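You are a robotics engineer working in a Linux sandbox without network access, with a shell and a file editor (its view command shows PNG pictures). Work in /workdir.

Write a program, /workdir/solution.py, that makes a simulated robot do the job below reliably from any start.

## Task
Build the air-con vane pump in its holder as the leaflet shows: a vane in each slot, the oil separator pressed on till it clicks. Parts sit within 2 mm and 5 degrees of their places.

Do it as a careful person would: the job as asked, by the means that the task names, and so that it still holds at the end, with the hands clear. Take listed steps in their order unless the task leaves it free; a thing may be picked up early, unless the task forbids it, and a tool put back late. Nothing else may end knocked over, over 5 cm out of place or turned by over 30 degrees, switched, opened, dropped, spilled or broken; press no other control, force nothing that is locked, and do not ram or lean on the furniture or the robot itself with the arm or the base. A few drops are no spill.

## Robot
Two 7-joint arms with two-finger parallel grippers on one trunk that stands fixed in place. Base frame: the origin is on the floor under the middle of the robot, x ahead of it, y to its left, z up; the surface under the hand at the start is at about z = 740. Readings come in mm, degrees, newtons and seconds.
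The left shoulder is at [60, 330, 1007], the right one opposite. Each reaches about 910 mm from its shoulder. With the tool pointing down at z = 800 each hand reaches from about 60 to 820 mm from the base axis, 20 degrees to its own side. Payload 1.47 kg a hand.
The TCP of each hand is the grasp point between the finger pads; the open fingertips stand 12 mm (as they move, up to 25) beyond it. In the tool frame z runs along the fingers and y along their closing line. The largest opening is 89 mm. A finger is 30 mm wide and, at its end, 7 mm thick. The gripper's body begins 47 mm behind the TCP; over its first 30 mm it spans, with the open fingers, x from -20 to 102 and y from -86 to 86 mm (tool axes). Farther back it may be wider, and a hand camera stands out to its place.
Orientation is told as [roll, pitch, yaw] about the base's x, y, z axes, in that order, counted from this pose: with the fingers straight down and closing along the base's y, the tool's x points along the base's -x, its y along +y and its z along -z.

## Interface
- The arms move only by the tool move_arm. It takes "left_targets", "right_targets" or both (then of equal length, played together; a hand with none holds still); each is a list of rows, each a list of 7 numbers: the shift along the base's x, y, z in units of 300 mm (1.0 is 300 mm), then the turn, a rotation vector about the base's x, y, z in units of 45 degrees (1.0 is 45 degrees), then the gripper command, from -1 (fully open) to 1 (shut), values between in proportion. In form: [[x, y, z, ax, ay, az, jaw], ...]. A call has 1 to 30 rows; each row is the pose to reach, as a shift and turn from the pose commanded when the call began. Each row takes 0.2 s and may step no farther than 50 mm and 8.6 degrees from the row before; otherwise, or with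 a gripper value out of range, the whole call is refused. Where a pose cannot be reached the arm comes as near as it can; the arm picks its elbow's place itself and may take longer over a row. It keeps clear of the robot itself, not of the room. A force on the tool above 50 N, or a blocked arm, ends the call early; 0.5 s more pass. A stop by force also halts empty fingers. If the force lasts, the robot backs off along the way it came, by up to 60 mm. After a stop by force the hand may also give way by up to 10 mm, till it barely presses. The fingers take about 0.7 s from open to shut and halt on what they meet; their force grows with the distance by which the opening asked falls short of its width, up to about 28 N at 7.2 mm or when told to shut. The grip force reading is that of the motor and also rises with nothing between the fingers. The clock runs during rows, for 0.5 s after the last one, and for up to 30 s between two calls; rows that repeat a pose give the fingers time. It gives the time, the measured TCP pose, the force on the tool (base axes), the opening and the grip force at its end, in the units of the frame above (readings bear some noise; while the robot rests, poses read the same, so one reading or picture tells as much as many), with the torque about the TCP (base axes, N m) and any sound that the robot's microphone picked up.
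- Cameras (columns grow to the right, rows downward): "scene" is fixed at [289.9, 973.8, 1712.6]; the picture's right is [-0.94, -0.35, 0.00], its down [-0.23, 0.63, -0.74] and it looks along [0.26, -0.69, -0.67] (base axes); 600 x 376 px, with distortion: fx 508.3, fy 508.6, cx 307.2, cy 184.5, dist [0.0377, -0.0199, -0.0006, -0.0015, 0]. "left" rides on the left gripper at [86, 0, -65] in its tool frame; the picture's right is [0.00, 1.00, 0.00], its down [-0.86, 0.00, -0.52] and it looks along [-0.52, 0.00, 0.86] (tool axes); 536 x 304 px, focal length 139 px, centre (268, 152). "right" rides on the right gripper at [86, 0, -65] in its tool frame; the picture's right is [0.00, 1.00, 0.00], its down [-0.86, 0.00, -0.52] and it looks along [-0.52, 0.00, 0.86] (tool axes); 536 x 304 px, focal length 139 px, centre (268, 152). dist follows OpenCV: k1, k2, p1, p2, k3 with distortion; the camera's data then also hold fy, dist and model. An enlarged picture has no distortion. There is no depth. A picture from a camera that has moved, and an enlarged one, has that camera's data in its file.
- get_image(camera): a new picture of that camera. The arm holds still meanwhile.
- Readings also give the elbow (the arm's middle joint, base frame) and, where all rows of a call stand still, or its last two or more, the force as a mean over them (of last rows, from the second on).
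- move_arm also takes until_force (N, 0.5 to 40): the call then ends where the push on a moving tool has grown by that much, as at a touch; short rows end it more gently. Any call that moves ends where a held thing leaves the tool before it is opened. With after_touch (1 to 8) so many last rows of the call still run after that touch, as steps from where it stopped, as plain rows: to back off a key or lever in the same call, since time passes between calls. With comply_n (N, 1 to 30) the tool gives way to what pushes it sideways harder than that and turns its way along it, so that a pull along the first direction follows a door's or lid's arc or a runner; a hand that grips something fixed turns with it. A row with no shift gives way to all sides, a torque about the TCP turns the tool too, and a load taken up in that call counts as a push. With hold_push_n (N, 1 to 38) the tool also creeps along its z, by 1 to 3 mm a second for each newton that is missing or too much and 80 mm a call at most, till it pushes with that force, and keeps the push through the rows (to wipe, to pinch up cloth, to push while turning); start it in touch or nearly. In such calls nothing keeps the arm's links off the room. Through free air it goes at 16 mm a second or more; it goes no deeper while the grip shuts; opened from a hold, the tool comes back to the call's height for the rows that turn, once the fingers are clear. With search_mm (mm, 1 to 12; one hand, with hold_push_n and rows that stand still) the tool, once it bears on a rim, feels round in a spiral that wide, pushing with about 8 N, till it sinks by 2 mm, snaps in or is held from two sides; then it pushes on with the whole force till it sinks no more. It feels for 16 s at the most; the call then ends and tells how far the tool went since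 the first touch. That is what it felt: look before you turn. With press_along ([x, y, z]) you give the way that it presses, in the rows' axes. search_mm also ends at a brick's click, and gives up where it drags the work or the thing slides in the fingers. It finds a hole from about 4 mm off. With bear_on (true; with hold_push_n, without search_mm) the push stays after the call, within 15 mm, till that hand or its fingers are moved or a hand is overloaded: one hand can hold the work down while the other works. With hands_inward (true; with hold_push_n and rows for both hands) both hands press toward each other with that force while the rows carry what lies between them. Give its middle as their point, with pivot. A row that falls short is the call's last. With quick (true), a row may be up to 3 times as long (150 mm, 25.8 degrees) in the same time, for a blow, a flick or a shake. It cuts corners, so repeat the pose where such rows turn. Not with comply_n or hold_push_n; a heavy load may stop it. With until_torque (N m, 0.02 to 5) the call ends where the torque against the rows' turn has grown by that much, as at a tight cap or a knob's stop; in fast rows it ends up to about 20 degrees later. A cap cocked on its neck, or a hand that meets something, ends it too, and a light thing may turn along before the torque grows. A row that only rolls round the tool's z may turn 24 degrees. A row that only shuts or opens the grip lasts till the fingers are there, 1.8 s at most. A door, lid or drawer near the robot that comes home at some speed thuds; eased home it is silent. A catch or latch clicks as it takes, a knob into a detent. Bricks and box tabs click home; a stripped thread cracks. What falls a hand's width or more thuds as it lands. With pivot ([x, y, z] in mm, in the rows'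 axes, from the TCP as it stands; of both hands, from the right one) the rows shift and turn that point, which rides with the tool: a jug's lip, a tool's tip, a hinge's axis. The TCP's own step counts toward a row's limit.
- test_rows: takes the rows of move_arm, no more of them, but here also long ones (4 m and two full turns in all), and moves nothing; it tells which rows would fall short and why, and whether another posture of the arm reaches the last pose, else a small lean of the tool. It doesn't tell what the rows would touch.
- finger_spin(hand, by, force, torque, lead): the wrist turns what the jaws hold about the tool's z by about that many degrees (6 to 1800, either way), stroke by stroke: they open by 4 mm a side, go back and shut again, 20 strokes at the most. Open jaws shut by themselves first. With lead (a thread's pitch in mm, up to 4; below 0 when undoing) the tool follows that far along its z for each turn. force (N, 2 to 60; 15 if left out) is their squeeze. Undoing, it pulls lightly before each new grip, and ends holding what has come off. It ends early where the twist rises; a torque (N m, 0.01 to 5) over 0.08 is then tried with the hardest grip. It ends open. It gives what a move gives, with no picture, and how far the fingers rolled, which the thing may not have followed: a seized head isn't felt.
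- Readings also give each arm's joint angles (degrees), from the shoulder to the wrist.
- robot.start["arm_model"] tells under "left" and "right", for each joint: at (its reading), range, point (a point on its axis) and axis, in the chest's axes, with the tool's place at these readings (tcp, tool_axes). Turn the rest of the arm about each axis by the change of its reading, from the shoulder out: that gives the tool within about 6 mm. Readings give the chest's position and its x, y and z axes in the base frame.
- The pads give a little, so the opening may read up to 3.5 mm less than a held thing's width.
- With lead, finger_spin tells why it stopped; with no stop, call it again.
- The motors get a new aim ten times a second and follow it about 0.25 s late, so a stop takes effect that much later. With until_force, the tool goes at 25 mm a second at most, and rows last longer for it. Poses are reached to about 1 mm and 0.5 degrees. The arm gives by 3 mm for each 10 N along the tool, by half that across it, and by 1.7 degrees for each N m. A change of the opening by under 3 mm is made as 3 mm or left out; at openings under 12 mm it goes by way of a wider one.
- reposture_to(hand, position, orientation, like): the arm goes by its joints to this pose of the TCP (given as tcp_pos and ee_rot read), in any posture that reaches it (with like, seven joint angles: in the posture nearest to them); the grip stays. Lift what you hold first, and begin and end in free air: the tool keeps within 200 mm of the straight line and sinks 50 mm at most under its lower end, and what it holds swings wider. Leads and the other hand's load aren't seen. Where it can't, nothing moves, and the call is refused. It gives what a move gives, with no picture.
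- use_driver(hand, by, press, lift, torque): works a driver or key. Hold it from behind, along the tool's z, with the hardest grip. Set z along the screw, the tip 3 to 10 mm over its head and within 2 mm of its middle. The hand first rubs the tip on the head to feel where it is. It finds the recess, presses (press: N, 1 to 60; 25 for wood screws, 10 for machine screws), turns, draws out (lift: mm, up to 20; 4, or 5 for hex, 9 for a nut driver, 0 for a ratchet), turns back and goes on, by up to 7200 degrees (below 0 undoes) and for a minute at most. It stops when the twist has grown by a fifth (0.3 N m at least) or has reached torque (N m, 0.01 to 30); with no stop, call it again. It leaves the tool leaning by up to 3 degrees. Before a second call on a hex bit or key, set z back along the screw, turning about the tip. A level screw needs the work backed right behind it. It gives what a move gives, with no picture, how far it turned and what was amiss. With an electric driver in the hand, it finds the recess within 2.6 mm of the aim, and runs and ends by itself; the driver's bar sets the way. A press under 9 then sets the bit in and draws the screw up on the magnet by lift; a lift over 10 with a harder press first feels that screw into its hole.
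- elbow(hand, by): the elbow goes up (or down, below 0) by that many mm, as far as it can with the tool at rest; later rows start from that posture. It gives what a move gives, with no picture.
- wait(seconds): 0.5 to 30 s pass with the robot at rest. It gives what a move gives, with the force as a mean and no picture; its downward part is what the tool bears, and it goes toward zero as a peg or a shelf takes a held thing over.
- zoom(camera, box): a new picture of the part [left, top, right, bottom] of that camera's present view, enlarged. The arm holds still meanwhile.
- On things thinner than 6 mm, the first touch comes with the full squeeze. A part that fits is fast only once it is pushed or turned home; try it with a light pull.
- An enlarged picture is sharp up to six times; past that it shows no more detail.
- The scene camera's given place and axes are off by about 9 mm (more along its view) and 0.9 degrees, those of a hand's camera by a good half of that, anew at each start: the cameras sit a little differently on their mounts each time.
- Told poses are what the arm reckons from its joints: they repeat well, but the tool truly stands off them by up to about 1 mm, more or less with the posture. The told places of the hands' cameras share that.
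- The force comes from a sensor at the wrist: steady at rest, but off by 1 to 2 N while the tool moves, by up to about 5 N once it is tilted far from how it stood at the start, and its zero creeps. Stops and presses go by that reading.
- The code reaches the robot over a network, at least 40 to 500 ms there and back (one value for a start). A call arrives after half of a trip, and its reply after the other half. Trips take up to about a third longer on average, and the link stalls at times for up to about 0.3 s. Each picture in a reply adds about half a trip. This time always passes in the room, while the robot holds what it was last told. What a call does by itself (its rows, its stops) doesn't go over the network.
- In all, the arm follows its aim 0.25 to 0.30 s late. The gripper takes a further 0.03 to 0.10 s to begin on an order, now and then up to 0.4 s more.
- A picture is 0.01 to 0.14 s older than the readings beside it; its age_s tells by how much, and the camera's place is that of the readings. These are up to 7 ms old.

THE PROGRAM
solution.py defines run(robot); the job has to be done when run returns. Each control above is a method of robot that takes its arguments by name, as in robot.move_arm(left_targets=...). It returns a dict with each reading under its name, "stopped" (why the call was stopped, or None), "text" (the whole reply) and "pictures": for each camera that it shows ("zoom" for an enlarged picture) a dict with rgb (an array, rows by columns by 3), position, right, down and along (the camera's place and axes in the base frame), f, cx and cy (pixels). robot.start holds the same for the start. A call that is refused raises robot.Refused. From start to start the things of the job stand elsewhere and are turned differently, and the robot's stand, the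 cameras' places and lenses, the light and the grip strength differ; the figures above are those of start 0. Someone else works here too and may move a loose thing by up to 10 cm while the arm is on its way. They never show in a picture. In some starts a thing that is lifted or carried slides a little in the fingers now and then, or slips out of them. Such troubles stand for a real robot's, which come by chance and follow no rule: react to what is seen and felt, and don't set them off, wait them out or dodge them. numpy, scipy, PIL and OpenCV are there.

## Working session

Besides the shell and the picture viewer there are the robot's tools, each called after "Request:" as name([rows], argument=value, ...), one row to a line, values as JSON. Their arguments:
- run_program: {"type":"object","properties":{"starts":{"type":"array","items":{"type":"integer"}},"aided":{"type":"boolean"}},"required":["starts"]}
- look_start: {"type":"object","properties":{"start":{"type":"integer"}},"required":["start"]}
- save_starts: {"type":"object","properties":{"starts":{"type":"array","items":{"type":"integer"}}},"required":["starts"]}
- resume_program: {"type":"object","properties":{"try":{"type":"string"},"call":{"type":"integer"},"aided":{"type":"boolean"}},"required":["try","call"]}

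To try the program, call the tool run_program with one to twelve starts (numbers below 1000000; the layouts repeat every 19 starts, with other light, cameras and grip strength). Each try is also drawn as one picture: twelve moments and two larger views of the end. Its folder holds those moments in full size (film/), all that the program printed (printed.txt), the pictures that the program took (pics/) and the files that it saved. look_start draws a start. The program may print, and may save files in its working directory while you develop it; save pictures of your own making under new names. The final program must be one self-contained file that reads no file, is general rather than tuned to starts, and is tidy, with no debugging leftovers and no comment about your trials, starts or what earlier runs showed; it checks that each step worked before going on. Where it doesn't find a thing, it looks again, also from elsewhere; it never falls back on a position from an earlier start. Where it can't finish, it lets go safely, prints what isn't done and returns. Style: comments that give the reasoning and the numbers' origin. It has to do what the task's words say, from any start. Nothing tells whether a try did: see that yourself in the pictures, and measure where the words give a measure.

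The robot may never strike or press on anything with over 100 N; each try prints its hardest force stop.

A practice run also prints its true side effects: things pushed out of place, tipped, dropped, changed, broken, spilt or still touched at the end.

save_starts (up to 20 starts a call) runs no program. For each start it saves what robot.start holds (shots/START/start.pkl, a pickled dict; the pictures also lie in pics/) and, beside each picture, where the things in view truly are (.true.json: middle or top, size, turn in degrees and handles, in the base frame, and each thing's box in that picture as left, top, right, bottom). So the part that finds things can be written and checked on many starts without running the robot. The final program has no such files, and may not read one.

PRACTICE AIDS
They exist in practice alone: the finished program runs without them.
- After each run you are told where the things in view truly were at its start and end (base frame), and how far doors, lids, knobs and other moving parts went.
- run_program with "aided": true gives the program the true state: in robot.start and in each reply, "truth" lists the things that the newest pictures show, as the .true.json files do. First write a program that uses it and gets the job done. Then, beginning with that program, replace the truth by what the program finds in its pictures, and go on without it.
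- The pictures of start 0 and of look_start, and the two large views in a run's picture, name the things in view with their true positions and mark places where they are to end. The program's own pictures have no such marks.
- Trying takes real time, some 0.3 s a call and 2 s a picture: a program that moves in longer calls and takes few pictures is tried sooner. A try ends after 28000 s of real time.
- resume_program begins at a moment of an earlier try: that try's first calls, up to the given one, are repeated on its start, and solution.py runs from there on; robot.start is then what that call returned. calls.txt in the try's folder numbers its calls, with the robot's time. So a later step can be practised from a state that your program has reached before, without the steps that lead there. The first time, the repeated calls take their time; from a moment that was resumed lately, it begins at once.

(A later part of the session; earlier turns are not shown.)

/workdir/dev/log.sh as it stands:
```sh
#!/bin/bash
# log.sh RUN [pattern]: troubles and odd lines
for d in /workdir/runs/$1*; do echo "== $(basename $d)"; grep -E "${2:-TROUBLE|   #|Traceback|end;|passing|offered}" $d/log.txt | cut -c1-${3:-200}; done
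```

```bash
cd /workdir && cat src/g_job.py
```

```text
# ------------------------------------------------------------------------------------------------
# The job
# ------------------------------------------------------------------------------------------------

# Heights of the parts' undersides over the head's top, and how far above that each first engages.
PLACES = {PIN: (-9, 9), CYLINDER: (0, 45), ROTOR: (-40, 40), VANE: (0, 36), PLATE: (36, 18), SEPARATOR: (48, 14)}
# Within this height over its place a part is past all rims and may be let go. The press fits grip
# before they are home: a pin from 6.6 mm on, the separator in its last 2 mm.
GUIDED = {PIN: 8.0, CYLINDER: 30.0, ROTOR: 30.0, VANE: 1.5, PLATE: 7.0, SEPARATOR: 4.5}
# A part that looks this much too high isn't home.
PROUD = {CYLINDER: 2.5, ROTOR: 2.5, VANE: 6.0, PLATE: 2.0}
PRESSABLE = (PIN, PLATE, SEPARATOR)
ATTEMPTS = 12
# Where a part that meets a rim is tried next: shifts along the tool's x and y, and a turn.
PECKS = [(0, 0, 0), (1.3, 0, 0), (-1.3, 0, 0), (0, 1, 0), (0, -1, 0), (0, 0, 2.5), (0, 0, -2.5)]


class Job(Bench):
    def place_of(self, part):
        frame = self.head.pose @ pose([0, 0, PLACES[part.shape][0]])
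        if part.shape is PIN:
            return frame @ pose([*PIN_HOLES[self.pins.index(part)], 0])
        if part.shape is ROTOR:
            # One slot points along the bore's long axis, as in the leaflet.
            return frame @ spun(-90)
        if part.shape is VANE:
            # Against the slot's inner end a vane is 17 mm from the axis; the bore leaves it 1.4 mm or more.
            return self.rotor.pose @ spun(SLOT_ANGLES[self.vanes.index(part)]) @ pose([17.8, 0, 40])
        return frame

    def goals(self, part):
        """The poses in which the part counts as in its place."""
        period = 180 if part.shape is VANE else part.shape.period or 15
        return [self.place_of(part) @ spun(angle) for angle in range(0, 360, period)]

    def offset(self, part):
        """How far the part's underside is beside its place, and how far over it."""
        x, y, z = apply(inverse(self.place_of(part)), part.pose[:3, 3])
        return np.hypot(x, y), z

    def in_pump(self, part):
        """Whether the part needs no new grip: it is in its place, or a press will bring it there."""
        beside, over = self.offset(part)
        return beside < 3 and over < (GUIDED if part.shape in PRESSABLE else PROUD)[part.shape] and tilt_of(part.pose) < 6

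    def planner(self, part):
        return Planner(self.arms, part, self.obstacles(), self.level(), self.failed)

    # Taking

    def fetch(self, part):
        """Gets the part into a hand. Gives that hand, and whether it came by way of the other one."""
        if part not in self.in_holders:
            self.look_at(part)
        planner, plan = self.planner(part), None
        if tilt_of(part.pose) < 35:
            # A part that no grasp brings to its place is taken anyway, and then set down nearer.
            plan = planner.for_upright(self.goals(part)) or planner.for_upright([part.pose])
        elif part.shape in SIDE_GRIPS:
            plan = planner.for_lying()
            if plan is None:
                self.drag(part)
        if plan is None:
            raise Trouble(f"no hand can take the {part.name} as it lies")
        note("plan", part.name, plan.arm.side, plan.grasp[:3, 3], 180 - tilt_of(plan.grasp), plan.early, plan.width)
        tool = part.pose @ plan.grasp
        try:
            self.take(part, plan)
            return (self.hand_over(plan.arm), True) if plan.goal is None else (plan.arm, False)
        except Trouble:
            self.failed.append((plan.arm, tool))
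            raise

    def drag(self, part):
        """Draws a lying part that the fingers don't get round into the open, under their shut tips."""
        found = self.planner(part).for_dragging()
        if found is None:
            return
        arm, tool, shift = found
        note("drag", arm.side, 180 - tilt_of(tool), shift)
        self.engage(arm)
        arm.open_to(0)
        self.travel(arm, raised(tool, 25))
        arm.feel(tool[2, 3] - 3, 3)
        note("on it", difference(arm.tool, tool))
        if abs(arm.tool[2, 3] - tool[2, 3]) < 2.8:
            arm.straight(shifted(arm.aim, shift), step=3, hold_push_n=4, press_along=[0, 0, -1])
            note("dragged", difference(arm.tool, tool), arm.force)
            part.pose = shifted(part.pose, shift)
        arm.aim = arm.tool
        arm.straight(raised(arm.aim, HOVER))

    def take(self, part, plan):
        arm, lying = plan.arm, plan.goal is None
        self.engage(arm)
        arm.open_to(WIDEST)
        before, middle, tool = part.pose, part.middle(), part.pose @ plan.grasp
        way = UP if lying else part.pose[:3, 2]
        for height in np.arange(HOVER, 140, 15):
            hover = shifted(tool, height * way)
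            if clearance(gripper(hover, WIDEST), self.obstacles()) > 8:
                break
        self.travel(arm, hover)
        self.measure(part, [arm.look(part.points(), 10)])
        part.pose = turned_like(part.shape, part.pose, before)
        if length(part.middle() - middle) > 5 or length(difference(part.pose, before)[3:]) > (14 if lying else 6):
            raise Trouble(f"the {part.name} has moved")
        arm.open_to(opening(plan.width))
        if lying:
            # The picture gives place and heading; the height is felt, as a thin part leaves no room for error.
            turn = wrapped(bearing(part.pose[:3, 2]) - bearing(before[:3, 2]))
            tool = nudged(tool, np.r_[(part.middle() - middle) * [1, 1, 0], turn * UP], apply(inverse(tool), middle))
            arm.straight(raised(tool, 25))
            arm.feel(tool[2, 3] - 2, 3)
            if arm.tool[2, 3] > tool[2, 3] + 3:
                raise Trouble(f"the fingers met something on their way to the {part.name}")
            self.grip(arm, part, inverse(arm.tool) @ part.pose, plan.width)
        else:
            self.close_in(part, plan)
        self.in_holders.discard(part)
        arm.straight(shifted(arm.aim, 20 * way), step=5)
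        note("lifted", arm.gap, arm.force, arm.torque)
        arm.check_grip()

    def close_in(self, part, plan):
        """Brings the fingers in along the part's axis, and grips."""
        arm, tool = plan.arm, part.pose @ plan.grasp
        arm.straight(part.pose @ raised(plan.grasp, 25))
        if not arm.straight(tool, step=5, until_force=5):
            raise Trouble(f"the fingers met something on their way to the {part.name}")
        arm.settle(tool)
        self.grip(arm, part, inverse(plan.grasp), plan.width)

    def grip(self, arm, part, grasp, width):
        arm.open_to(0)
        arm.rest()
        note("gripped", part.name, arm.gap, width, arm.force)
        # The pads give, so the opening reads up to 3.5 mm under the width.
        if not max(width - 3.6, 2) < arm.gap < width + 3:
            missed = Lost if arm.gap < 2 else Trouble
            arm.open_to(opening(width))
            raise missed(f"the fingers didn't shut on the {part.name}")
        arm.held, arm.grasp, arm.width = part, grasp, arm.gap

    def hand_over(self, giver):
        """Passes a part that was taken lying to the other hand, which takes it as if it stood."""
        part, taker = giver.held, self.other(giver)
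        shape = part.shape
        if shape in SMALL and inverse(giver.grasp)[2, 3] > shape.middle[2]:
            giver.grasp, part.pose = end_for_end(shape, giver.grasp), end_for_end(shape, part.pose)
        # Over the free table before the board, where both arms are half stretched.
        point = np.array([500, 20 + self.site[1, 3] / 2, self.level() + 50])
        found = self.planner(part).for_passing(giver, taker, self.goals(part), point)
        if found is None:
            raise Trouble(f"the {part.name} can't change hands as it is held")
        plan, meeting = found
        note("passing", plan.grasp[:3, 3], 180 - tilt_of(plan.grasp), tilt_of(meeting), 180 - tilt_of(meeting @ inverse(giver.grasp)))
        self.travel(giver, meeting @ inverse(giver.grasp))
        self.engage(taker)
        taker.open_to(WIDEST)
        self.travel(taker, part.pose @ raised(plan.grasp, 110))
        # Two pictures from different distances tell how far off the part is.
        views = [taker.look(part.points(), 16)]
        taker.straight(part.pose @ raised(plan.grasp, 45))
        views.append(taker.look(part.points(), 14))
        before, hand = part.pose, [gripper(giver.tool, giver.gap)]
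        # Of a thin part that shows only its edge between the fingers, a slide can't be seen.
        edge_on = shape in SMALL and abs(giver.tool[:3, 1] @ taker.tool[:3, 1]) > 0.7
        self.find_in_fingers(giver, views, hand, play=2.0, freedom=0.1 if edge_on else 1.0)
        part.pose = best_turn(views, shape, part.pose, hand)
        part.pose, share = refine(views, [part], [1, 1, 1, 2, 2, 2], hand)
        note("offered", (difference(part.pose, before).reshape(2, 3) @ giver.tool[:3, :3]).ravel(), share)
        # The grasp stays as it was planned, whichever way the part turned out to be rolled.
        roll = 0 if shape is VANE else bearing(part.pose[:3, :3].T @ before[:3, 0])
        plan.grasp = spun(roll) @ plan.grasp
        if share < 0.3 or clearance(gripper(part.pose @ plan.grasp, opening(plan.width)), hand) < 0.5:
            raise Trouble(f"the {part.name} has shifted in the fingers")
        taker.open_to(opening(plan.width))
        self.close_in(part, plan)
        giver.held = None
        giver.open_to(opening(giver.width))
        self.back_off(giver, 70)
        self.park(giver)
        taker.check_grip()
        return taker

    def back_off(self, arm, distance):
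        arm.straight(shifted(arm.aim, -distance * arm.aim[:3, 2]), step=12)

    def set_down(self, arm):
        """Lays what the hand holds on a free spot of the table, upright if it is held that way."""
        part = arm.held
        upright = tilt_of(arm.grasp) > 115 and tilt_of(part.pose) < 60
        axes = rot(swing(part.pose[:3, 2], UP) if upright else swing(arm.tool[:3, 2], -UP)) @ part.pose[:3, :3]
        others = [thing for thing in self.things() if thing is not part]
        options = []
        for x, y, yaw in itertools.product((-185, -250), range(-200, 201, 50), range(0, 360, 30)):
            spot = apply(self.site, [x, y, TABLE_Z])
            frame = laid_down(part.shape, rot([0, 0, yaw]) @ axes, spot, spot[2])
            tool = frame @ inverse(arm.grasp)
            free = min(length((thing.middle() - spot)[:2]) - thing.shape.size for thing in others)
            options.append((arm.strain(tool) + 0.5 * max(100 - free, 0) + 0.03 * length(spot - [500, 50 * arm.sign, spot[2]])
                            + 0.03 * abs(arm.wrist_turn(tool) - arm.joints[6] - 180), tool))
        tool = min(options, key=lambda option: option[0])[1]
        self.engage(arm)
        self.travel(arm, raised(tool, 15))
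        arm.feel(tool[2, 3] - 10, 3 + max(-arm.force[2], 0))
        self.let_go(arm)

    # Carrying

    def find_in_fingers(self, arm, views, others, play=0.5, freedom=1.0):
        """Fits the held part anew. With full freedom it may have slid 12 mm along the pads and pivoted
        30 degrees between them; across them it has only so much play. Gives the confirmed share."""
        part, axes = arm.held, arm.tool[:3, :3]
        shape, pivot = part.shape, apply(inverse(arm.grasp), [0, 0, fingertip(arm.gap) - 8])
        frames = [nudged(arm.tool @ arm.grasp, np.r_[aside * axes[:, 1], pitch * axes[:, 1]], pivot)
                  for pitch in freedom * np.arange(-30, 31, 3) for aside in ([0] if play < 1 else [-play, 0, play])]
        sigma = [4 * freedom, play, 4 * freedom, 0.3 + play, 6 * freedom, 2 * bool(shape.period) + play * (play > 1)]
        fits = [refine(views, [Thing("", shape, frame)], sigma, others, axes=axes)
                for _, frame in scan(views, shape, frames, 12 * freedom, others, "all", plane=axes.T[::2])[:4]]
        part.pose, share = max(fits, key=lambda fit: fit[1])
        return share

    def check_hold(self, arm, doubt):
        """Measures the part in the fingers."""
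        part = arm.held
        view = arm.look(part.points(), 12)
        arm.check_grip()
        shape, expected, axes = part.shape, part.pose, arm.tool[:3, :3]
        others = [thing for thing in self.things() if thing is not part]
        kept, share = refine([view], [part], [0.8, 0.5, 0.25, 0.4, 0.5, 2 * bool(shape.period)], others, axes=axes)
        part.pose = kept
        note("in hand", (difference(part.pose, expected).reshape(2, 3) @ axes).ravel(), share, arm.gap, arm.force)
        if shape in SMALL:
            # The hand's camera lies in the plane in which these slide. It shows whether both ends
            # are still in place; where they have gone takes a view from the side.
            edges = visible_edges(view, part, others)
            edges = edges[np.abs(edges[:, 3:] @ part.pose[:3, :3].T @ axes[:, 1]) > 0.7]
            ends = [confirmed(view, part.pose, edges[(edges[:, 2] > shape.middle[2]) == top]) for top in (False, True)]
            note("ends", np.array(ends))
            if doubt or min(ends) < 0.25 or length(difference(kept, expected)[:3]) > 1.3:
                share = self.find_in_fingers(arm, [view, self.side_view(arm)], others)
                note("slid", (difference(part.pose, expected).reshape(2, 3) @ axes).ravel(), share)
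        else:
            moved_share = self.find_in_fingers(arm, [view], others)
            note("free", (difference(part.pose, expected).reshape(2, 3) @ axes).ravel(), moved_share)
            if moved_share < share + 0.06:
                part.pose = kept
        arm.grasp = inverse(arm.tool) @ part.pose
        # The cylinder hangs beside the fingers, and tips unless they reach 12 mm down its wall.
        if shape is CYLINDER and apply(inverse(arm.grasp), [0, 0, fingertip(arm.gap)])[2] > 36 - 12:
            raise Trouble("the cylinder has slid down in the fingers")

    def plan_held(self, arm):
        part = arm.held
        plan = self.planner(part).for_held(arm, inverse(arm.grasp), arm.width, self.goals(part), arm.joints[6] + 180, 0.2)[1]
        if plan is None:
            raise Trouble(f"the {part.name} can't be put in as it is held")
        return plan

    def put(self, arm, doubt):
        """Tells whether the part went in; if not, it is still held."""
        part = arm.held
        shape, entry = part.shape, PLACES[part.shape][1]
        plan = self.plan_held(arm)
        hover = raised(plan.goal, entry + 14) @ plan.grasp
        # Beside the pump, the part shows against the board and doesn't hide the pump.
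        shifts = ([-75, 0, 0], [-40, 90, 0], [-40, -90, 0], [0, 105, 0], [0, -105, 0], [0, 0, 0])
        asides = [shifted(hover, hover[:3, :3] @ shift * [1, 1, 0] + 15 * UP) for shift in shifts]
        self.travel(arm, max(asides, key=arm.reaches))
        self.check_hold(arm, doubt)
        if shape in (CYLINDER, PLATE):
            self.see_pump(arm.look(self.head.points(), 25))
        plan = self.plan_held(arm)
        self.travel(arm, raised(plan.goal, entry + 14) @ plan.grasp)
        if shape not in (CYLINDER, PLATE):
            self.see_pump(arm.look(self.head.points(), 14))
        goal = turned_like(shape, self.place_of(part), plan.goal)
        across = (goal @ plan.grasp)[:3, 1]
        for along, aside, turn in PECKS if doubt else PECKS[:1]:
            arm.check_grip()
            tool = nudged(goal, np.r_[along * np.cross(across, -UP) + aside * across, turn * UP]) @ plan.grasp
            arm.settle(raised(tool, entry + 3))
            # The weight that the pump takes over counts as a push.
            weight = max(-arm.force[2], 0)
            for force in (6, 9, 12):
                arm.feel(tool[2, 3] + (plan.early or -3), force + weight)
                short = arm.tool[2, 3] - tool[2, 3] - plan.early
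                note("down", difference(arm.tool, tool), arm.force, arm.torque, "short", short)
                # A part that is past the rim may rub a little; one that bears on it isn't forced.
                if shape is PIN or not 1.5 < short < entry - plan.early - 2.5:
                    break
            arm.check_grip()
            if short < GUIDED[shape] and (shape is not VANE or self.seat_vane(arm) and self.drop_vane(arm)):
                self.let_go(arm)
                part.pose = goal
                return True
            arm.straight(raised(tool, entry + 4), step=8)
        return False

    def seat_vane(self, arm):
        """Slides the vane to the inner end of its slot. That it stops there shows that it is in."""
        before, inward = arm.force, -self.place_of(arm.held)[:3, 0]
        for _ in range(3):
            arm.straight(shifted(arm.aim, 1.2 * inward))
            note("inward", (arm.force - before) @ inward)
            if (before - arm.force) @ inward > 1.3:
                return True
        return False

    def drop_vane(self, arm):
        """Lets the vane slide home. It is as black as its slot, so the fingers feel whether it has
        gone: they then shut on nothing."""
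        vane = arm.held
        for _ in range(3):
            arm.held = None
            arm.open_to(opening(arm.width))
            arm.open_to(0)
            note("dropped", arm.gap)
            if arm.gap < 2:
                return True
            arm.held = vane
            arm.straight(shifted(arm.aim, self.place_of(vane)[:3, 0]))
        return False

    def let_go(self, arm):
        arm.open_to(opening(arm.width))
        arm.held = None
        arm.straight(raised(arm.aim, HOVER), step=12)
        arm.open_to(WIDEST)

    # In the pump

    def inspect(self, arm, part):
        """Looks at a part in the pump, from where the hand is. Tells whether it is home."""
        shape = part.shape
        view = arm.look(np.vstack([part.points(), self.head.points()]), 6)
        self.see_pump(view)
        goal = turned_like(shape, self.place_of(part), part.pose)
        others = [thing for thing in self.things() if thing is not part]
        heights = [raised(goal, height) for height in np.arange(0, PLACES[shape][1] + 1, 1.5)]
        part.pose = scan([view], shape, heights, 0, others, "all")[0][1]
        part.pose, share = refine([view], [part], [0.2, 0.2, 1, 0.3, 0.3, 2 * bool(shape.period)], others)
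        note("inspect", part.name, difference(part.pose, goal), share)
        if share < 0.35:
            raise Lost(f"the {part.name} isn't in its place")
        return self.offset(part)[1] < PROUD[shape]

    def press_home(self, part):
        """Presses on the part's top with the shut fingertips, as it would slide in a grip. They also
        feel its height. Gives the hand that did it."""
        shape = part.shape
        top = part.shape.solids[-1].top * UP
        place = apply(self.place_of(part), top)
        found = self.planner(part).for_pressing(place)
        if found is None:
            raise Trouble(f"no hand gets on top of the {part.name}")
        arm, tool = found
        self.engage(arm)
        self.travel(arm, raised(tool, 40))
        self.see_pump(arm.look(self.head.points(), 14))
        tool = shifted(tool, apply(self.place_of(part), top) - place)
        arm.open_to(0)
        arm.settle(raised(tool, PLACES[shape][1] + 4))
        if arm.feel(tool[2, 3] - 3, 3):
            raise Lost(f"the {part.name} isn't under the fingertips")
        heights = [arm.tool[2, 3] - tool[2, 3]]
        note("touch", difference(arm.tool, tool))

        def home():
            heights.append(arm.tool[2, 3] - tool[2, 3])
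            if shape is SEPARATOR:
                return self.left.heard_click or self.right.heard_click
            # A pin may stick for a while 3 mm short of its end, which comes after 5.5 to 7.5 mm.
            return heights[-1] < 2.5 and heights[-2] - heights[-1] < 0.4 and heights[0] - heights[-1] > 5.2

        # The arm knows the height of its fingertips only to 2 mm.
        pressed = arm.press(tool, home) or (shape is not SEPARATOR and heights[-1] < 2.5)
        note("pressed", np.array(heights), pressed)
        arm.straight(raised(tool, 40))
        arm.open_to(WIDEST)
        part.pose = raised(turned_like(shape, self.place_of(part), part.pose), 0 if pressed else heights[-1])
        if not pressed:
            raise Trouble(f"the {part.name} doesn't go home")
        return arm

    def straighten(self, pin):
        """A seated pin can lean by several degrees, and then misses its hole in the cylinder. The
        flat pads set it upright along their closing line, so it is squeezed twice, crosswise."""
        pin.pose = self.place_of(pin)
        found = self.planner(pin).for_straightening()
        if found is None:
            raise Trouble(f"no hand gets round the {pin.name}")
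        arm, both = found
        self.engage(arm)
        for grasp in both:
            self.travel(arm, raised(self.place_of(pin) @ grasp, HOVER))
            arm.open_to(30)
            self.see_pump(arm.look(self.head.points(), 14))
            tool = self.place_of(pin) @ grasp
            if not arm.straight(tool, step=5, until_force=3):
                raise Trouble(f"the fingers met something on their way to the {pin.name}")
            arm.settle(tool)
            arm.open_to(0)
            arm.rest()
            note("squeezed", arm.gap, arm.force, difference(arm.tool, tool))
            there = arm.gap > 3
            arm.open_to(opening(arm.gap))
            arm.straight(raised(tool, HOVER), step=12)
            if not there:
                raise Trouble(f"the {pin.name} isn't in its hole")
        arm.open_to(WIDEST)

    def check_seat(self, arm, part):
        """A pin is home where it sinks no more, the separator when it has clicked, a vane when it
        has left the fingers; the other parts are looked at."""
        shape = part.shape
        if shape in (PIN, SEPARATOR) or (shape is PLATE and not self.inspect(arm, part)):
            arm = self.press_home(part)
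        if shape is PIN:
            self.straighten(part)
        elif shape in (CYLINDER, ROTOR, PLATE) and not self.inspect(arm, part):
            raise Trouble(f"the {part.name} stands proud")

    # The order of work

    def free_hands(self):
        for arm in sorted(self.arms, key=lambda arm: bool(arm.held)):
            if arm.held:
                self.set_down(arm)
            elif not arm.parked:
                self.back_off(arm, 30)

    def relocate(self, part):
        """Finds a part that was lost. It may have fallen into its place or back into its holder,
        where it would be taken for a piece of these."""
        last, over_place = part.pose, self.offset(part)[0] < 25
        guesses = [(self.place_of(part), False)] if over_place and part.shape is not VANE else []
        if part in self.holders:
            guesses.append((self.holders[part].pose, True))
        for part.pose, in_holder in guesses:
            self.in_holders = self.in_holders | {part} if in_holder else self.in_holders - {part}
            try:
                return self.look_at(part)
            except Lost:
                continue
        self.in_holders.discard(part)
        part.pose = None
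        self.search(last[:3, 3] * [1, 1, 0] + TABLE_HEIGHT * UP)
        if part.pose is None and over_place and part.shape in SMALL:
            # A vane in its slot looks much like the empty slot; a pin is felt for.
            part.pose = self.place_of(part)
        elif part.pose is None:
            part.pose = last
            raise Lost(f"the {part.name} isn't to be seen")

    def fit(self, part):
        """Takes step after step, each chosen from what was last seen and felt, till the part sits."""
        lost, pushed_pins, self.failed = False, False, []
        for arm in self.arms:
            arm.heard_click = False
        for self.setbacks in range(ATTEMPTS):
            try:
                if self.setbacks:
                    self.free_hands()
                if part.pose is None:
                    self.search()
                    if part.pose is None:
                        raise Trouble(f"the {part.name} isn't to be seen")
                elif lost:
                    self.relocate(part)
                    lost = False
                if self.in_pump(part):
                    arm = self.go_to_see(part.middle(), 170)
                else:
                    for pin in self.pins if pushed_pins else []:
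                        self.straighten(pin)
                    arm, doubt = self.fetch(part)
                    pushed_pins = part is self.cylinder
                    if not (self.put(arm, doubt) or self.put(arm, True)):
                        raise Trouble(f"the {part.name} doesn't go in")
                self.check_seat(arm, part)
                self.fitted.append(part)
                return
            except Trouble as trouble:
                note("TROUBLE", trouble)
                lost |= isinstance(trouble, Lost)
        raise Trouble(f"the {part.name} couldn't be fitted")

    def build(self):
        self.find_board()
        self.head.pose = self.site
        for arm in self.arms:
            self.calibrate(arm)
        self.lay_out()
        self.search()
        for part in self.parts:
            self.fit(part)

    def clear_away(self):
        """Leaves nothing in the hands, and the hands beside the work."""
        for _ in range(3):
            try:
                if any(arm.held for arm in self.arms):
                    self.free_hands()
                for arm in sorted(self.arms, key=lambda arm: arm.parked):
                    self.park(arm)
                return
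            except (Trouble, self.robot.Refused) as trouble:
                print(f"Setback: {trouble}.")


def run(robot):
    job = Job(robot)
    try:
        job.build()
    except (Trouble, robot.Refused) as trouble:
        print(f"Stopped: {trouble}.")
    job.clear_away()
    missing = [part.name for part in job.parts if part not in job.fitted]
    print(f"Not fitted: {', '.join(missing)}." if missing else "The pump is built.")
```

```bash
cd /workdir; ls runs | tail -20; dev/log.sh 021 "TROUBLE|DROP|FORCED|drag|end;|Traceback" 150
```

```text
019_start86
019_start87
020_start100
020_start101
020_start103
020_start83
020_start88
020_start89
020_start90
020_start91
020_start92
020_start93
020_start94
020_start95
021_start83
021_start88
021_start96
021_start97
021_start98
021_start99
== 021_start83
[174s c96 v30] TROUBLE the dowel pin 1 has slipped out of the fingers
[299s c185 v38] TROUBLE the dowel pin 2 has slipped out of the fingers
[585s c344 v58] DROP rotor 0.32 [ 11.26 -87.3   62.39]
[588s c346 v58] TROUBLE the rotor has slipped out of the fingers
[819s c492 v77] DROP vane 3 0.28 [ -39.79 -123.51   67.78]
[821s c494 v77] TROUBLE the vane 3 has slipped out of the fingers
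[844s c508 v81] FORCED drag
[844s c508 v81] drag right 28.00 [ -8.34 -47.27   0.  ]
[866s c512 v81] dragged [ -7.71 -46.44  -1.21   0.14   0.04   0.2 ] [0.  0.8 3.5]
[867s c513 v81] TROUBLE no hand can take the vane 3 as it lies
[906s c530 v83] TROUBLE the vane 3 has slipped out of the fingers
[950s c557 v88] TROUBLE the fingers didn't shut on the vane 3
[979s c575 v90] TROUBLE the fingers didn't shut on the vane 3
[1032s c601 v95] TROUBLE the vane 3 can't change hands as it is held
[1190s c688 v103] DROP vane 4 0.61 [-18.56 -84.33  67.5 ]
[1192s c690 v103] TROUBLE the vane 4 has slipped out of the fingers
[1215s c703 v107] FORCED drag
[1215s c703 v107] drag right 0.00 [ -6.95 -39.39   0.  ]
[1234s c707 v107] dragged [ -4.97 -39.23  -1.48   0.18  -0.13  -0.3 ] [-1.1  1.   4.7]
[1236s c708 v107] TROUBLE no hand can take the vane 4 as it lies
[1381s c784 v115] TROUBLE the vane 5 has slipped out of the fingers
[1491s c850 v136] TROUBLE the vane 5 isn't to be seen
[1523s c866 v138] TROUBLE the fingers didn't shut on the vane 5
[1638s c934 v159] TROUBLE the vane 5 isn't to be seen
[1671s c950 v161] TROUBLE the fingers didn't shut on the vane 5
[1790s c1020 v182] TROUBLE the vane 5 isn't to be seen
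[1810s c1027 v184] TROUBLE the vane 5 isn't where it was
[1953s c1110 v205] TROUBLE the vane 5 has slipped out of the fingers
[1992s c1134 v211] TROUBLE the fingers met something on their way to the vane 5
[2016s c1146 v213] TROUBLE the fingers met something on their way to the vane 5
[2125s c1206 v221] TROUBLE the rear plate isn't where it was
[2259s c1293 v234] end; cpu 312.21 elbow min y -460.10
== 021_start88
[188s c95 v30] DROP dowel pin 1 0.24 [-2.88 86.26 61.22]
[190s c97 v30] TROUBLE the dowel pin 1 has slipped out of the fingers
[295s c152 v46] TROUBLE the dowel pin 1 isn't to be seen
[408s c212 v65] TROUBLE the dowel pin 1 isn't to be seen
[521s c271 v83] TROUBLE the dowel pin 1 isn't to be seen
[629s c327 v100] TROUBLE the dowel pin 1 isn't to be seen
[893s c494 v118] DROP cylinder 0.76 [-11.93   2.13  66.97]
[896s c496 v118] TROUBLE the cylinder has slipped out of the fingers
[1088s c574 v145] TROUBLE the cylinder isn't to be seen
[1287s c655 v173] TROUBLE the cylinder isn't to be seen
[1482s c734 v200] TROUBLE the cylinder isn't to be seen
[1698s c817 v228] TROUBLE the cylinder isn't to be seen
[1890s c896 v255] TROUBLE the cylinder isn't to be seen
[2088s c979 v283] TROUBLE the cylinder isn't to be seen
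[2272s c1060 v311] TROUBLE the cylinder isn't to be seen
[2452s c1139 v338] TROUBLE the cylinder isn't to be seen
[2634s c1217 v365] TROUBLE the cylinder isn't to be seen
[2834s c1297 v393] TROUBLE the cylinder isn't to be seen
[3029s c1379 v421] TROUBLE the cylinder isn't to be seen
[3038s c1380 v421] end; cpu 887.67 elbow min y -415.90
== 021_start96
[176s c107 v34] DROP dowel pin 1 0.46 [10.76 57.97 62.63]
[178s c109 v34] TROUBLE the dowel pin 1 has slipped out of the fingers
[662s c453 v77] DROP vane 4 0.58 [-30.11 -77.03  70.09]
[664s c455 v77] TROUBLE the vane 4 has slipped out of the fingers
[691s c471 v81] FORCED drag
[691s c471 v81] drag right 0.00 [-16.   0.   0.]
[710s c476 v81] dragged [-13.97  -0.27  -0.29   0.18  -0.37  -0.2 ] [2.2 0.  3.6]
[711s c477 v81] TROUBLE no hand can take the vane 4 as it lies
[734s c492 v83] TROUBLE the vane 4 can't change hands as it is held
[758s c505 v85] TROUBLE the vane 4 has moved
[775s c514 v87] TROUBLE the vane 4 isn't where it was
[808s c534 v89] TROUBLE the fingers didn't shut on the vane 4
[842s c553 v94] TROUBLE the vane 4 has moved
[962s c623 v102] DROP vane 5 0.62 [-15.68 -84.54  69.43]
[964s c625 v102] TROUBLE the vane 5 has slipped out of the fingers
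[1077s c688 v118] TROUBLE the vane 5 isn't to be seen
[1108s c705 v120] TROUBLE the fingers didn't shut on the vane 5
[1206s c763 v137] TROUBLE the vane 5 isn't to be seen
[1239s c781 v139] TROUBLE the fingers didn't shut on the vane 5
[1274s c801 v141] TROUBLE the fingers didn't shut on the vane 5
[1370s c861 v158] TROUBLE the vane 5 isn't to be seen
[1391s c870 v160] TROUBLE the vane 5 isn't where it was
[1410s c879 v162] TROUBLE the vane 5 isn't where it was
[1509s c939 v179] TROUBLE the vane 5 isn't to be seen
[1537s c956 v181] TROUBLE the fingers didn't shut on the vane 5
[1628s c1013 v198] TROUBLE the vane 5 isn't to be seen
[1633s c1014 v198] end; cpu 208.20 elbow min y -343.10
== 021_start97
[168s c97 v29] DROP dowel pin 1 0.17 [-2.23 86.78 62.64]
[170s c99 v29] TROUBLE the dowel pin 1 has slipped out of the fingers
[262s c152 v44] TROUBLE the dowel pin 1 isn't to be seen
[356s c205 v59] TROUBLE the dowel pin 1 isn't to be seen
[454s c261 v76] TROUBLE the dowel pin 1 isn't to be seen
[556s c318 v93] TROUBLE the dowel pin 1 isn't to be seen
[650s c370 v108] TROUBLE the dowel pin 1 isn't to be seen
[746s c425 v123] TROUBLE the dowel pin 1 isn't to be seen
[848s c484 v140] TROUBLE the dowel pin 1 isn't to be seen
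[945s c540 v156] TROUBLE the dowel pin 1 isn't to be seen
[1039s c592 v171] TROUBLE the dowel pin 1 isn't to be seen
[1133s c644 v186] TROUBLE the dowel pin 1 isn't to be seen
[1231s c699 v202] TROUBLE the dowel pin 1 isn't to be seen
[1236s c700 v202] end; cpu 119.01 elbow min y -406.20
== 021_start98
[286s c167 v37] DROP dowel pin 2 0.22 [-61.03  85.2   62.23]
[288s c169 v37] TROUBLE the dowel pin 2 has slipped out of the fingers
[326s c194 v42] TROUBLE the dowel pin 2 has slipped out of the fingers
[364s c214 v48] FORCED drag
[364s c214 v48] drag left 0.00 [-60.14 -21.89   0.  ]
[392s c219 v48] dragged [-58.84 -21.9   -0.21   0.06  -0.21   0.2 ] [1.6 1.2 3.1]
[394s c220 v48] TROUBLE no hand can take the dowel pin 2 as it lies
[598s c333 v60] DROP cylinder 0.32 [  5.33 138.86  61.71]
[601s c335 v60] TROUBLE the cylinder has slipped out of the fingers
[819s c469 v77] DROP vane 1 0.73 [  0.61 -25.75  68.87]
[822s c471 v77] TROUBLE the vane 1 has slipped out of the fingers
[937s c524 v90] TROUBLE the vane 1 isn't to be seen
[1051s c574 v103] TROUBLE the vane 1 isn't to be seen
[1165s c624 v116] TROUBLE the vane 1 isn't to be seen
[1280s c674 v129] TROUBLE the vane 1 isn't to be seen
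[1399s c726 v142] TROUBLE the vane 1 isn't to be seen
[1512s c776 v155] TROUBLE the vane 1 isn't to be seen
[1624s c826 v168] TROUBLE the vane 1 isn't to be seen
[1739s c878 v181] TROUBLE the vane 1 isn't to be seen
[1849s c928 v194] TROUBLE the vane 1 isn't to be seen
[1968s c982 v208] TROUBLE the vane 1 isn't to be seen
[2079s c1032 v221] TROUBLE the vane 1 isn't to be seen
[2084s c1033 v221] end; cpu 134.47 elbow min y -448.90
== 021_start99
[258s c170 v37] DROP dowel pin 2 0.56 [-47.27  28.74  61.89]
[260s c172 v37] TROUBLE the dowel pin 2 has slipped out of the fingers
[496s c320 v57] DROP rotor 0.27 [-88.99 117.03  63.97]
[498s c322 v57] TROUBLE the rotor has slipped out of the fingers
[514s c332 v60] drag left 0.00 [-56.   0.   0.]
[529s c336 v60] dragged [-55.64  -0.9  -17.67   0.26   0.15   0.  ] [ 0.2  0.2 -0.2]
[531s c337 v60] TROUBLE no hand can take the rotor as it lies
[538s c342 v61] TROUBLE the rotor isn't where it was
[553s c351 v64] drag left 0.00 [-60.14 -21.89   0.  ]
[564s c355 v64] TROUBLE no hand can take the rotor as it lies
[572s c360 v65] drag left 0.00 [-60.14 -21.89   0.  ]
[586s c364 v65] TROUBLE no hand can take the rotor as it lies
[592s c369 v66] drag left 0.00 [-60.14 -21.89   0.  ]
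[603s c373 v66] TROUBLE no hand can take the rotor as it lies
[611s c378 v67] drag left 0.00 [-60.14 -21.89   0.  ]
[625s c382 v67] TROUBLE no hand can take the rotor as it lies
[631s c387 v68] drag left 0.00 [-60.14 -21.89   0.  ]
[644s c391 v68] TROUBLE no hand can take the rotor as it lies
[650s c396 v69] drag left 0.00 [-60.14 -21.89   0.  ]
[663s c400 v69] TROUBLE no hand can take the rotor as it lies
[670s c405 v70] drag left 0.00 [-60.14 -21.89   0.  ]
[681s c409 v70] TROUBLE no hand can take the rotor as it lies
[687s c414 v71] drag left 0.00 [-60.14 -21.89   0.  ]
[699s c418 v71] TROUBLE no hand can take the rotor as it lies
[706s c423 v72] drag left 0.00 [-60.14 -21.89   0.  ]
[718s c427 v72] TROUBLE no hand can take the rotor as it lies
[722s c429 v72] end; cpu 145.65 elbow min y -393.10
```

```bash
cd /workdir && cat dev/show.py dev/raw.py dev/pv.py dev/off.py dev/ed.py; grep -nE "" runs/021_start83/log.txt | awk -F'[s ]' '1' | sed -n '/v115\] TROUBLE/,/v138\] TROUBLE/p' | cut -c1-190
```

```text
"""show.py run_dir v1 v2 ... : overlays of the last fit(s) of those views -> dev/a.png"""
exec(open('/workdir/dev/off.py').read())
d=glob.glob(f'/workdir/runs/{sys.argv[1]}*')[0]
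L=pickle.load(open(d+'/log.pkl','rb'))
ids=[];raw=False;cols=4;k=1
for a in sys.argv[2:]:
    if a=='raw': raw=True
    elif a[0]=='c': cols=int(a[1:])
    elif a[0]=='k': k=int(a[1:])
    elif '-' in a: ids+=range(int(a.split('-')[0]),int(a.split('-')[1])+1)
    else: ids.append(int(a))
ims=[]
for i in ids:
    if i>=len(L): break
    e=L[i];v=mkview(e);im=cv2.resize(v.rgb,None,fx=k,fy=k,interpolation=cv2.INTER_CUBIC)
    if not raw:
        last={}
        for f in e['fits']:
            n=f['before'][0][0]
            if n not in last or len(e['fits'])<8 or f['share']>last[n]['share']: last[n]=f
        if len(e['fits'])>=8: last={0:max(last.values(),key=lambda f:f['share'])}
        for f,c in zip(last.values(),[(0,255,0),(0,200,255),(255,255,0),(255,0,255)]):
            mv=f['after']@inverse(f['before'][0][1])
            ts=[Thing('',globals()[n],mv@p) for n,p in f['before']];os_=[Thing('',globals()[n],p) for n,p in f['others']]
            for t in ts:
                ed=visible_edges(v,t,[*ts,*os_])
                for p in v.project(apply(t.pose,ed[:,:3])):
                    cv2.circle(im,tuple(np.round((p+.5)*k*16-8).astype(int)),10,c,-1,cv2.LINE_AA,4)
    cv2.putText(im,str(i),(4,16),0,.55,(255,255,0),2);ims.append(im)
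mont(ims,'/workdir/dev/a.png',cols,min(1,1700/(536*k*cols)))
exec(open('/workdir/dev/off.py').read())
ims=[]
for a in sys.argv[1:]:
    r,i=a.split(':'); L=pickle.load(open(glob.glob(f'/workdir/runs/{r}*')[0]+'/log.pkl','rb'))
    for k in i.split(','):
        im=L[int(k)]['pic']['rgb'].copy(); cv2.putText(im,r[-2:]+':'+k,(4,16),0,.55,(255,255,0),2); ims.append(im)
mont(ims,'/workdir/dev/a.png',3,1)
"""pv.py RUN:v ... : the accepted fit of a patch view"""
exec(open('/workdir/dev/off.py').read())
import re
ims=[]
for a in sys.argv[1:]:
    r,i=a.split(':');i=int(i);d=glob.glob(f'/workdir/runs/{r}*')[0];L=pickle.load(open(d+'/log.pkl','rb'))
    for line in open(d+'/log.txt'):
        m=re.match(r'\[\d+s c\d+ v(\d+)\] patch \[.*?\] \d+ \(([\d.]+) \[(.*?)\] ([\d.]+) \[\'(.*?)\'',line)
        if m and int(m[1])==i: break
    e=L[i];v=mkview(e);mid=np.array(m[3].split(),float)
    f=min(e['fits'][1::2],key=lambda f:length(apply(f['after'],globals()[f['before'][0][0]].middle)-mid))
    im=draw(v,[Thing('',globals()[f['before'][0][0]],f['after'])],1,[Thing('',globals()[n],p) for n,p in f['others']])
    cv2.putText(im,a+' '+m[2],(4,16),0,.55,(255,255,0),2);ims.append(im)
mont(ims,'/workdir/dev/a.png',3,1)
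"""offline helpers"""
import glob,json,pickle,sys,numpy as np,cv2
sys.path.insert(0,'/workdir/dev')
from mont import mont
np.set_printoptions(precision=2,suppress=True,linewidth=200)
src=''.join(open(f).read() for f in sorted(glob.glob('/workdir/src/*.py')))
open('/tmp/sol.py','w').write(src)
exec(compile(src,'/tmp/sol.py','exec'))
class FA: pass
def mkview(e,mount=None):
    a=FA();a.gap=e['gap'];a.tool=e['tool'] if 'tool' in e else pose(e['p'],e['R']);a.mount=mount if mount is not None else e.get('mount',NOMINAL_MOUNT);a.side=e['side']
    return View(e['pic'],a)
def truth(start):
    T={}
    for f in glob.glob(f'/workdir/shots/{start%19}/pics/*.true.json'):
        for t in json.load(open(f))['things']: T[t['name']]=t
    return T
HEADS={1:(697,90),4:(697,90)}
def head_of(start):
    T=truth(start)
    if 'compressor front head' in T: return np.array(T['compressor front head']['centre'][:2])
    return np.array(HEADS[start%19],float)
def draw(view,things,k=2,others=(),img=None):
    im=cv2.resize(view.rgb if img is None else img,None,fx=k,fy=k,interpolation=cv2.INTER_CUBIC)
    for t in things:
        e=visible_edges(view,t,[o for o in [*things,*others] if o is not t])
        for p in view.project(apply(t.pose,e[:,:3])):
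            cv2.circle(im,tuple(np.round((p+.5)*k*16-8).astype(int)),12,(0,255,0),-1,cv2.LINE_AA,4)
    return im
def sub(f,a,b,n=1):
    f='/workdir/'+f; s=open(f).read(); assert a in s,(f,a); open(f,'w').write(s.replace(a,b,n))
def between(f,a,b,new):
    f='/workdir/'+f; s=open(f).read(); i=s.index(a); j=s.index(b,i) if b else len(s); open(f,'w').write(s[:i]+new+s[j:])
A,B,C,D,P,F,G=['src/'+n+'.py' for n in 'a_geometry b_vision c_arm d_find e_plan f_bench g_job'.split()]
257:[1381s c784 v115] TROUBLE the vane 5 has slipped out of the fingers
258:[1387s c789 v116] measure vane 5 [ 548.05 -312.44  752.03] [-0.38  0.84 89.88] 0.45
259:[1396s c795 v118] patch [ 523.97 -400.45  780.  ] 2840 (0.18 [ 528.79 -422.48  741.85] 90.00 ['vane 5'])
260:[1402s c800 v120] patch [ 529.24 -400.36  780.  ] 2241 (0.19 [ 524.21 -418.94  747.29] 90.00 ['vane 5'])
261:[1428s c814 v124] patch [ 510.83 -399.49  780.  ] 2666 (0.15 [ 522.17 -423.02  741.85] 90.00 ['vane 5'])
262:[1453s c827 v128] patch [ 531.08 -417.71  780.  ] 2024 (0.17 [ 522.38 -417.65  741.86] 90.00 ['vane 5'])
263:[1462s c833 v130] patch [ 492.87 -375.17  780.  ] 1541 (0.01 [ 525.76 -431.36  741.87] 90.00 ['vane 5'])
264:[1480s c843 v133] patch [ 509.77 -419.85  780.  ] 2976 (0.08 [ 524.22 -406.42  757.5 ] 0.00 ['vane 5'])
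265:[1482s c845 v134] patch [ 574.7  -273.26  780.  ] 37 (0.50 [ 574.55 -274.63  769.48] 0.00 ['vane 5'])
266:[1491s c850 v136] patch [ 523.28 -385.51  780.  ] 2270 (0.17 [ 527.42 -428.18  741.86] 90.00 ['vane 5'])
267:[1491s c850 v136] TROUBLE the vane 5 isn't to be seen
268:[1498s c854 v137] measure vane 5 [ 548.47 -311.89  752.09] [ 0.16 -0.32 90.29] 0.79
269:[1498s c854 v137] top 0.78
270:[1498s c854 v137] plan vane 5 right [-6.    0.   48.75] 0.00 24 4
271:[1511s c857 v138] measure vane 5 [ 547.91 -312.65  752.13] [ 0.76  0.72 89.98] 0.55
272:[1522s c865 v138] gripped vane 5 0.00 4 [-0.8 -0.9  0.2]
273:[1523s c866 v138] TROUBLE the fingers didn't shut on the vane 5
```

```bash
cd /workdir && sed -n '/v184\] TROUBLE/,/v205\] TROUBLE/p' runs/021_start83/log.txt | cut -c1-190; ls runs/021_start83 runs/021_start83/film
```

```text
[1810s c1027 v184] TROUBLE the vane 5 isn't where it was
[1816s c1032 v185] measure vane 5 [ 547.88 -312.56  752.36] [-0.23  1.06 89.86] 0.42
[1824s c1037 v187] patch [ 517.58 -406.42  780.  ] 2856 (0.14 [ 528.86 -413.07  741.84] 90.00 ['vane 5'])
[1830s c1042 v189] patch [ 529.31 -398.98  780.  ] 2186 (0.20 [ 525.8  -422.99  741.85] 90.00 ['vane 5'])
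[1856s c1057 v193] patch [ 510.49 -398.28  780.  ] 2681 (0.13 [ 531.88 -417.    742.15] 90.00 ['vane 5'])
[1886s c1072 v197] patch [ 531.38 -417.85  780.  ] 2037 (0.19 [ 523.08 -418.64  741.85] 90.00 ['vane 5'])
[1897s c1079 v199] patch [ 492.8  -374.91  780.  ] 1542 (0.01 [ 525.13 -428.48  741.84] 90.00 ['vane 5'])
[1916s c1091 v202] patch [ 509.52 -420.77  780.  ] 3040 (0.11 [ 520.66 -408.96  757.5 ] 0.00 ['vane 5'])
[1918s c1093 v203] patch [ 573.16 -275.79  780.  ] 45 (0.55 [ 574.11 -275.61  769.48] 0.00 ['vane 5'])
[1923s c1096 v204] measure vane 5 [ 574.17 -276.54  751.75] [ -0.     0.   102.03] 0.58
[1923s c1096 v204] plan vane 5 right [-1.93  0.   52.71] 24.00 18 4
[1937s c1099 v205] measure vane 5 [ 573.96 -275.7   751.74] [  0.   -0.  102.3] 0.95
[1947s c1107 v205] gripped vane 5 4.00 4 [-1.7 -1.2  3.2]
[1948s c1108 v205] lifted 4.00 [-1.9 -1.7  0.8] [ 0.28 -0.25  0.12]
[1953s c1110 v205]    # move_arm heard: thud stopped in row 10 (right hand): the held thing left the tool; the commanded pose is now the measured one
[1953s c1110 v205] TROUBLE the vane 5 has slipped out of the fingers
runs/021_start83:
calls.txt
film
film.png
joints.txt
log.pkl
log.txt
pics
printed.txt
solution.py
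truth.pkl

runs/021_start83/film:
00_0s.png
01_52s.png
02_108s.png
03_206s.png
04_319s.png
05_509s.png
06_748s.png
07_922s.png
08_1141s.png
09_1488s.png
10_1841s.png
11_2259s.png
```

```bash
cd /workdir && python3 dev/raw.py 021_start83:116,117,118,119,133,134,137,138,202,203,204,205
```

```text
(no output)
```

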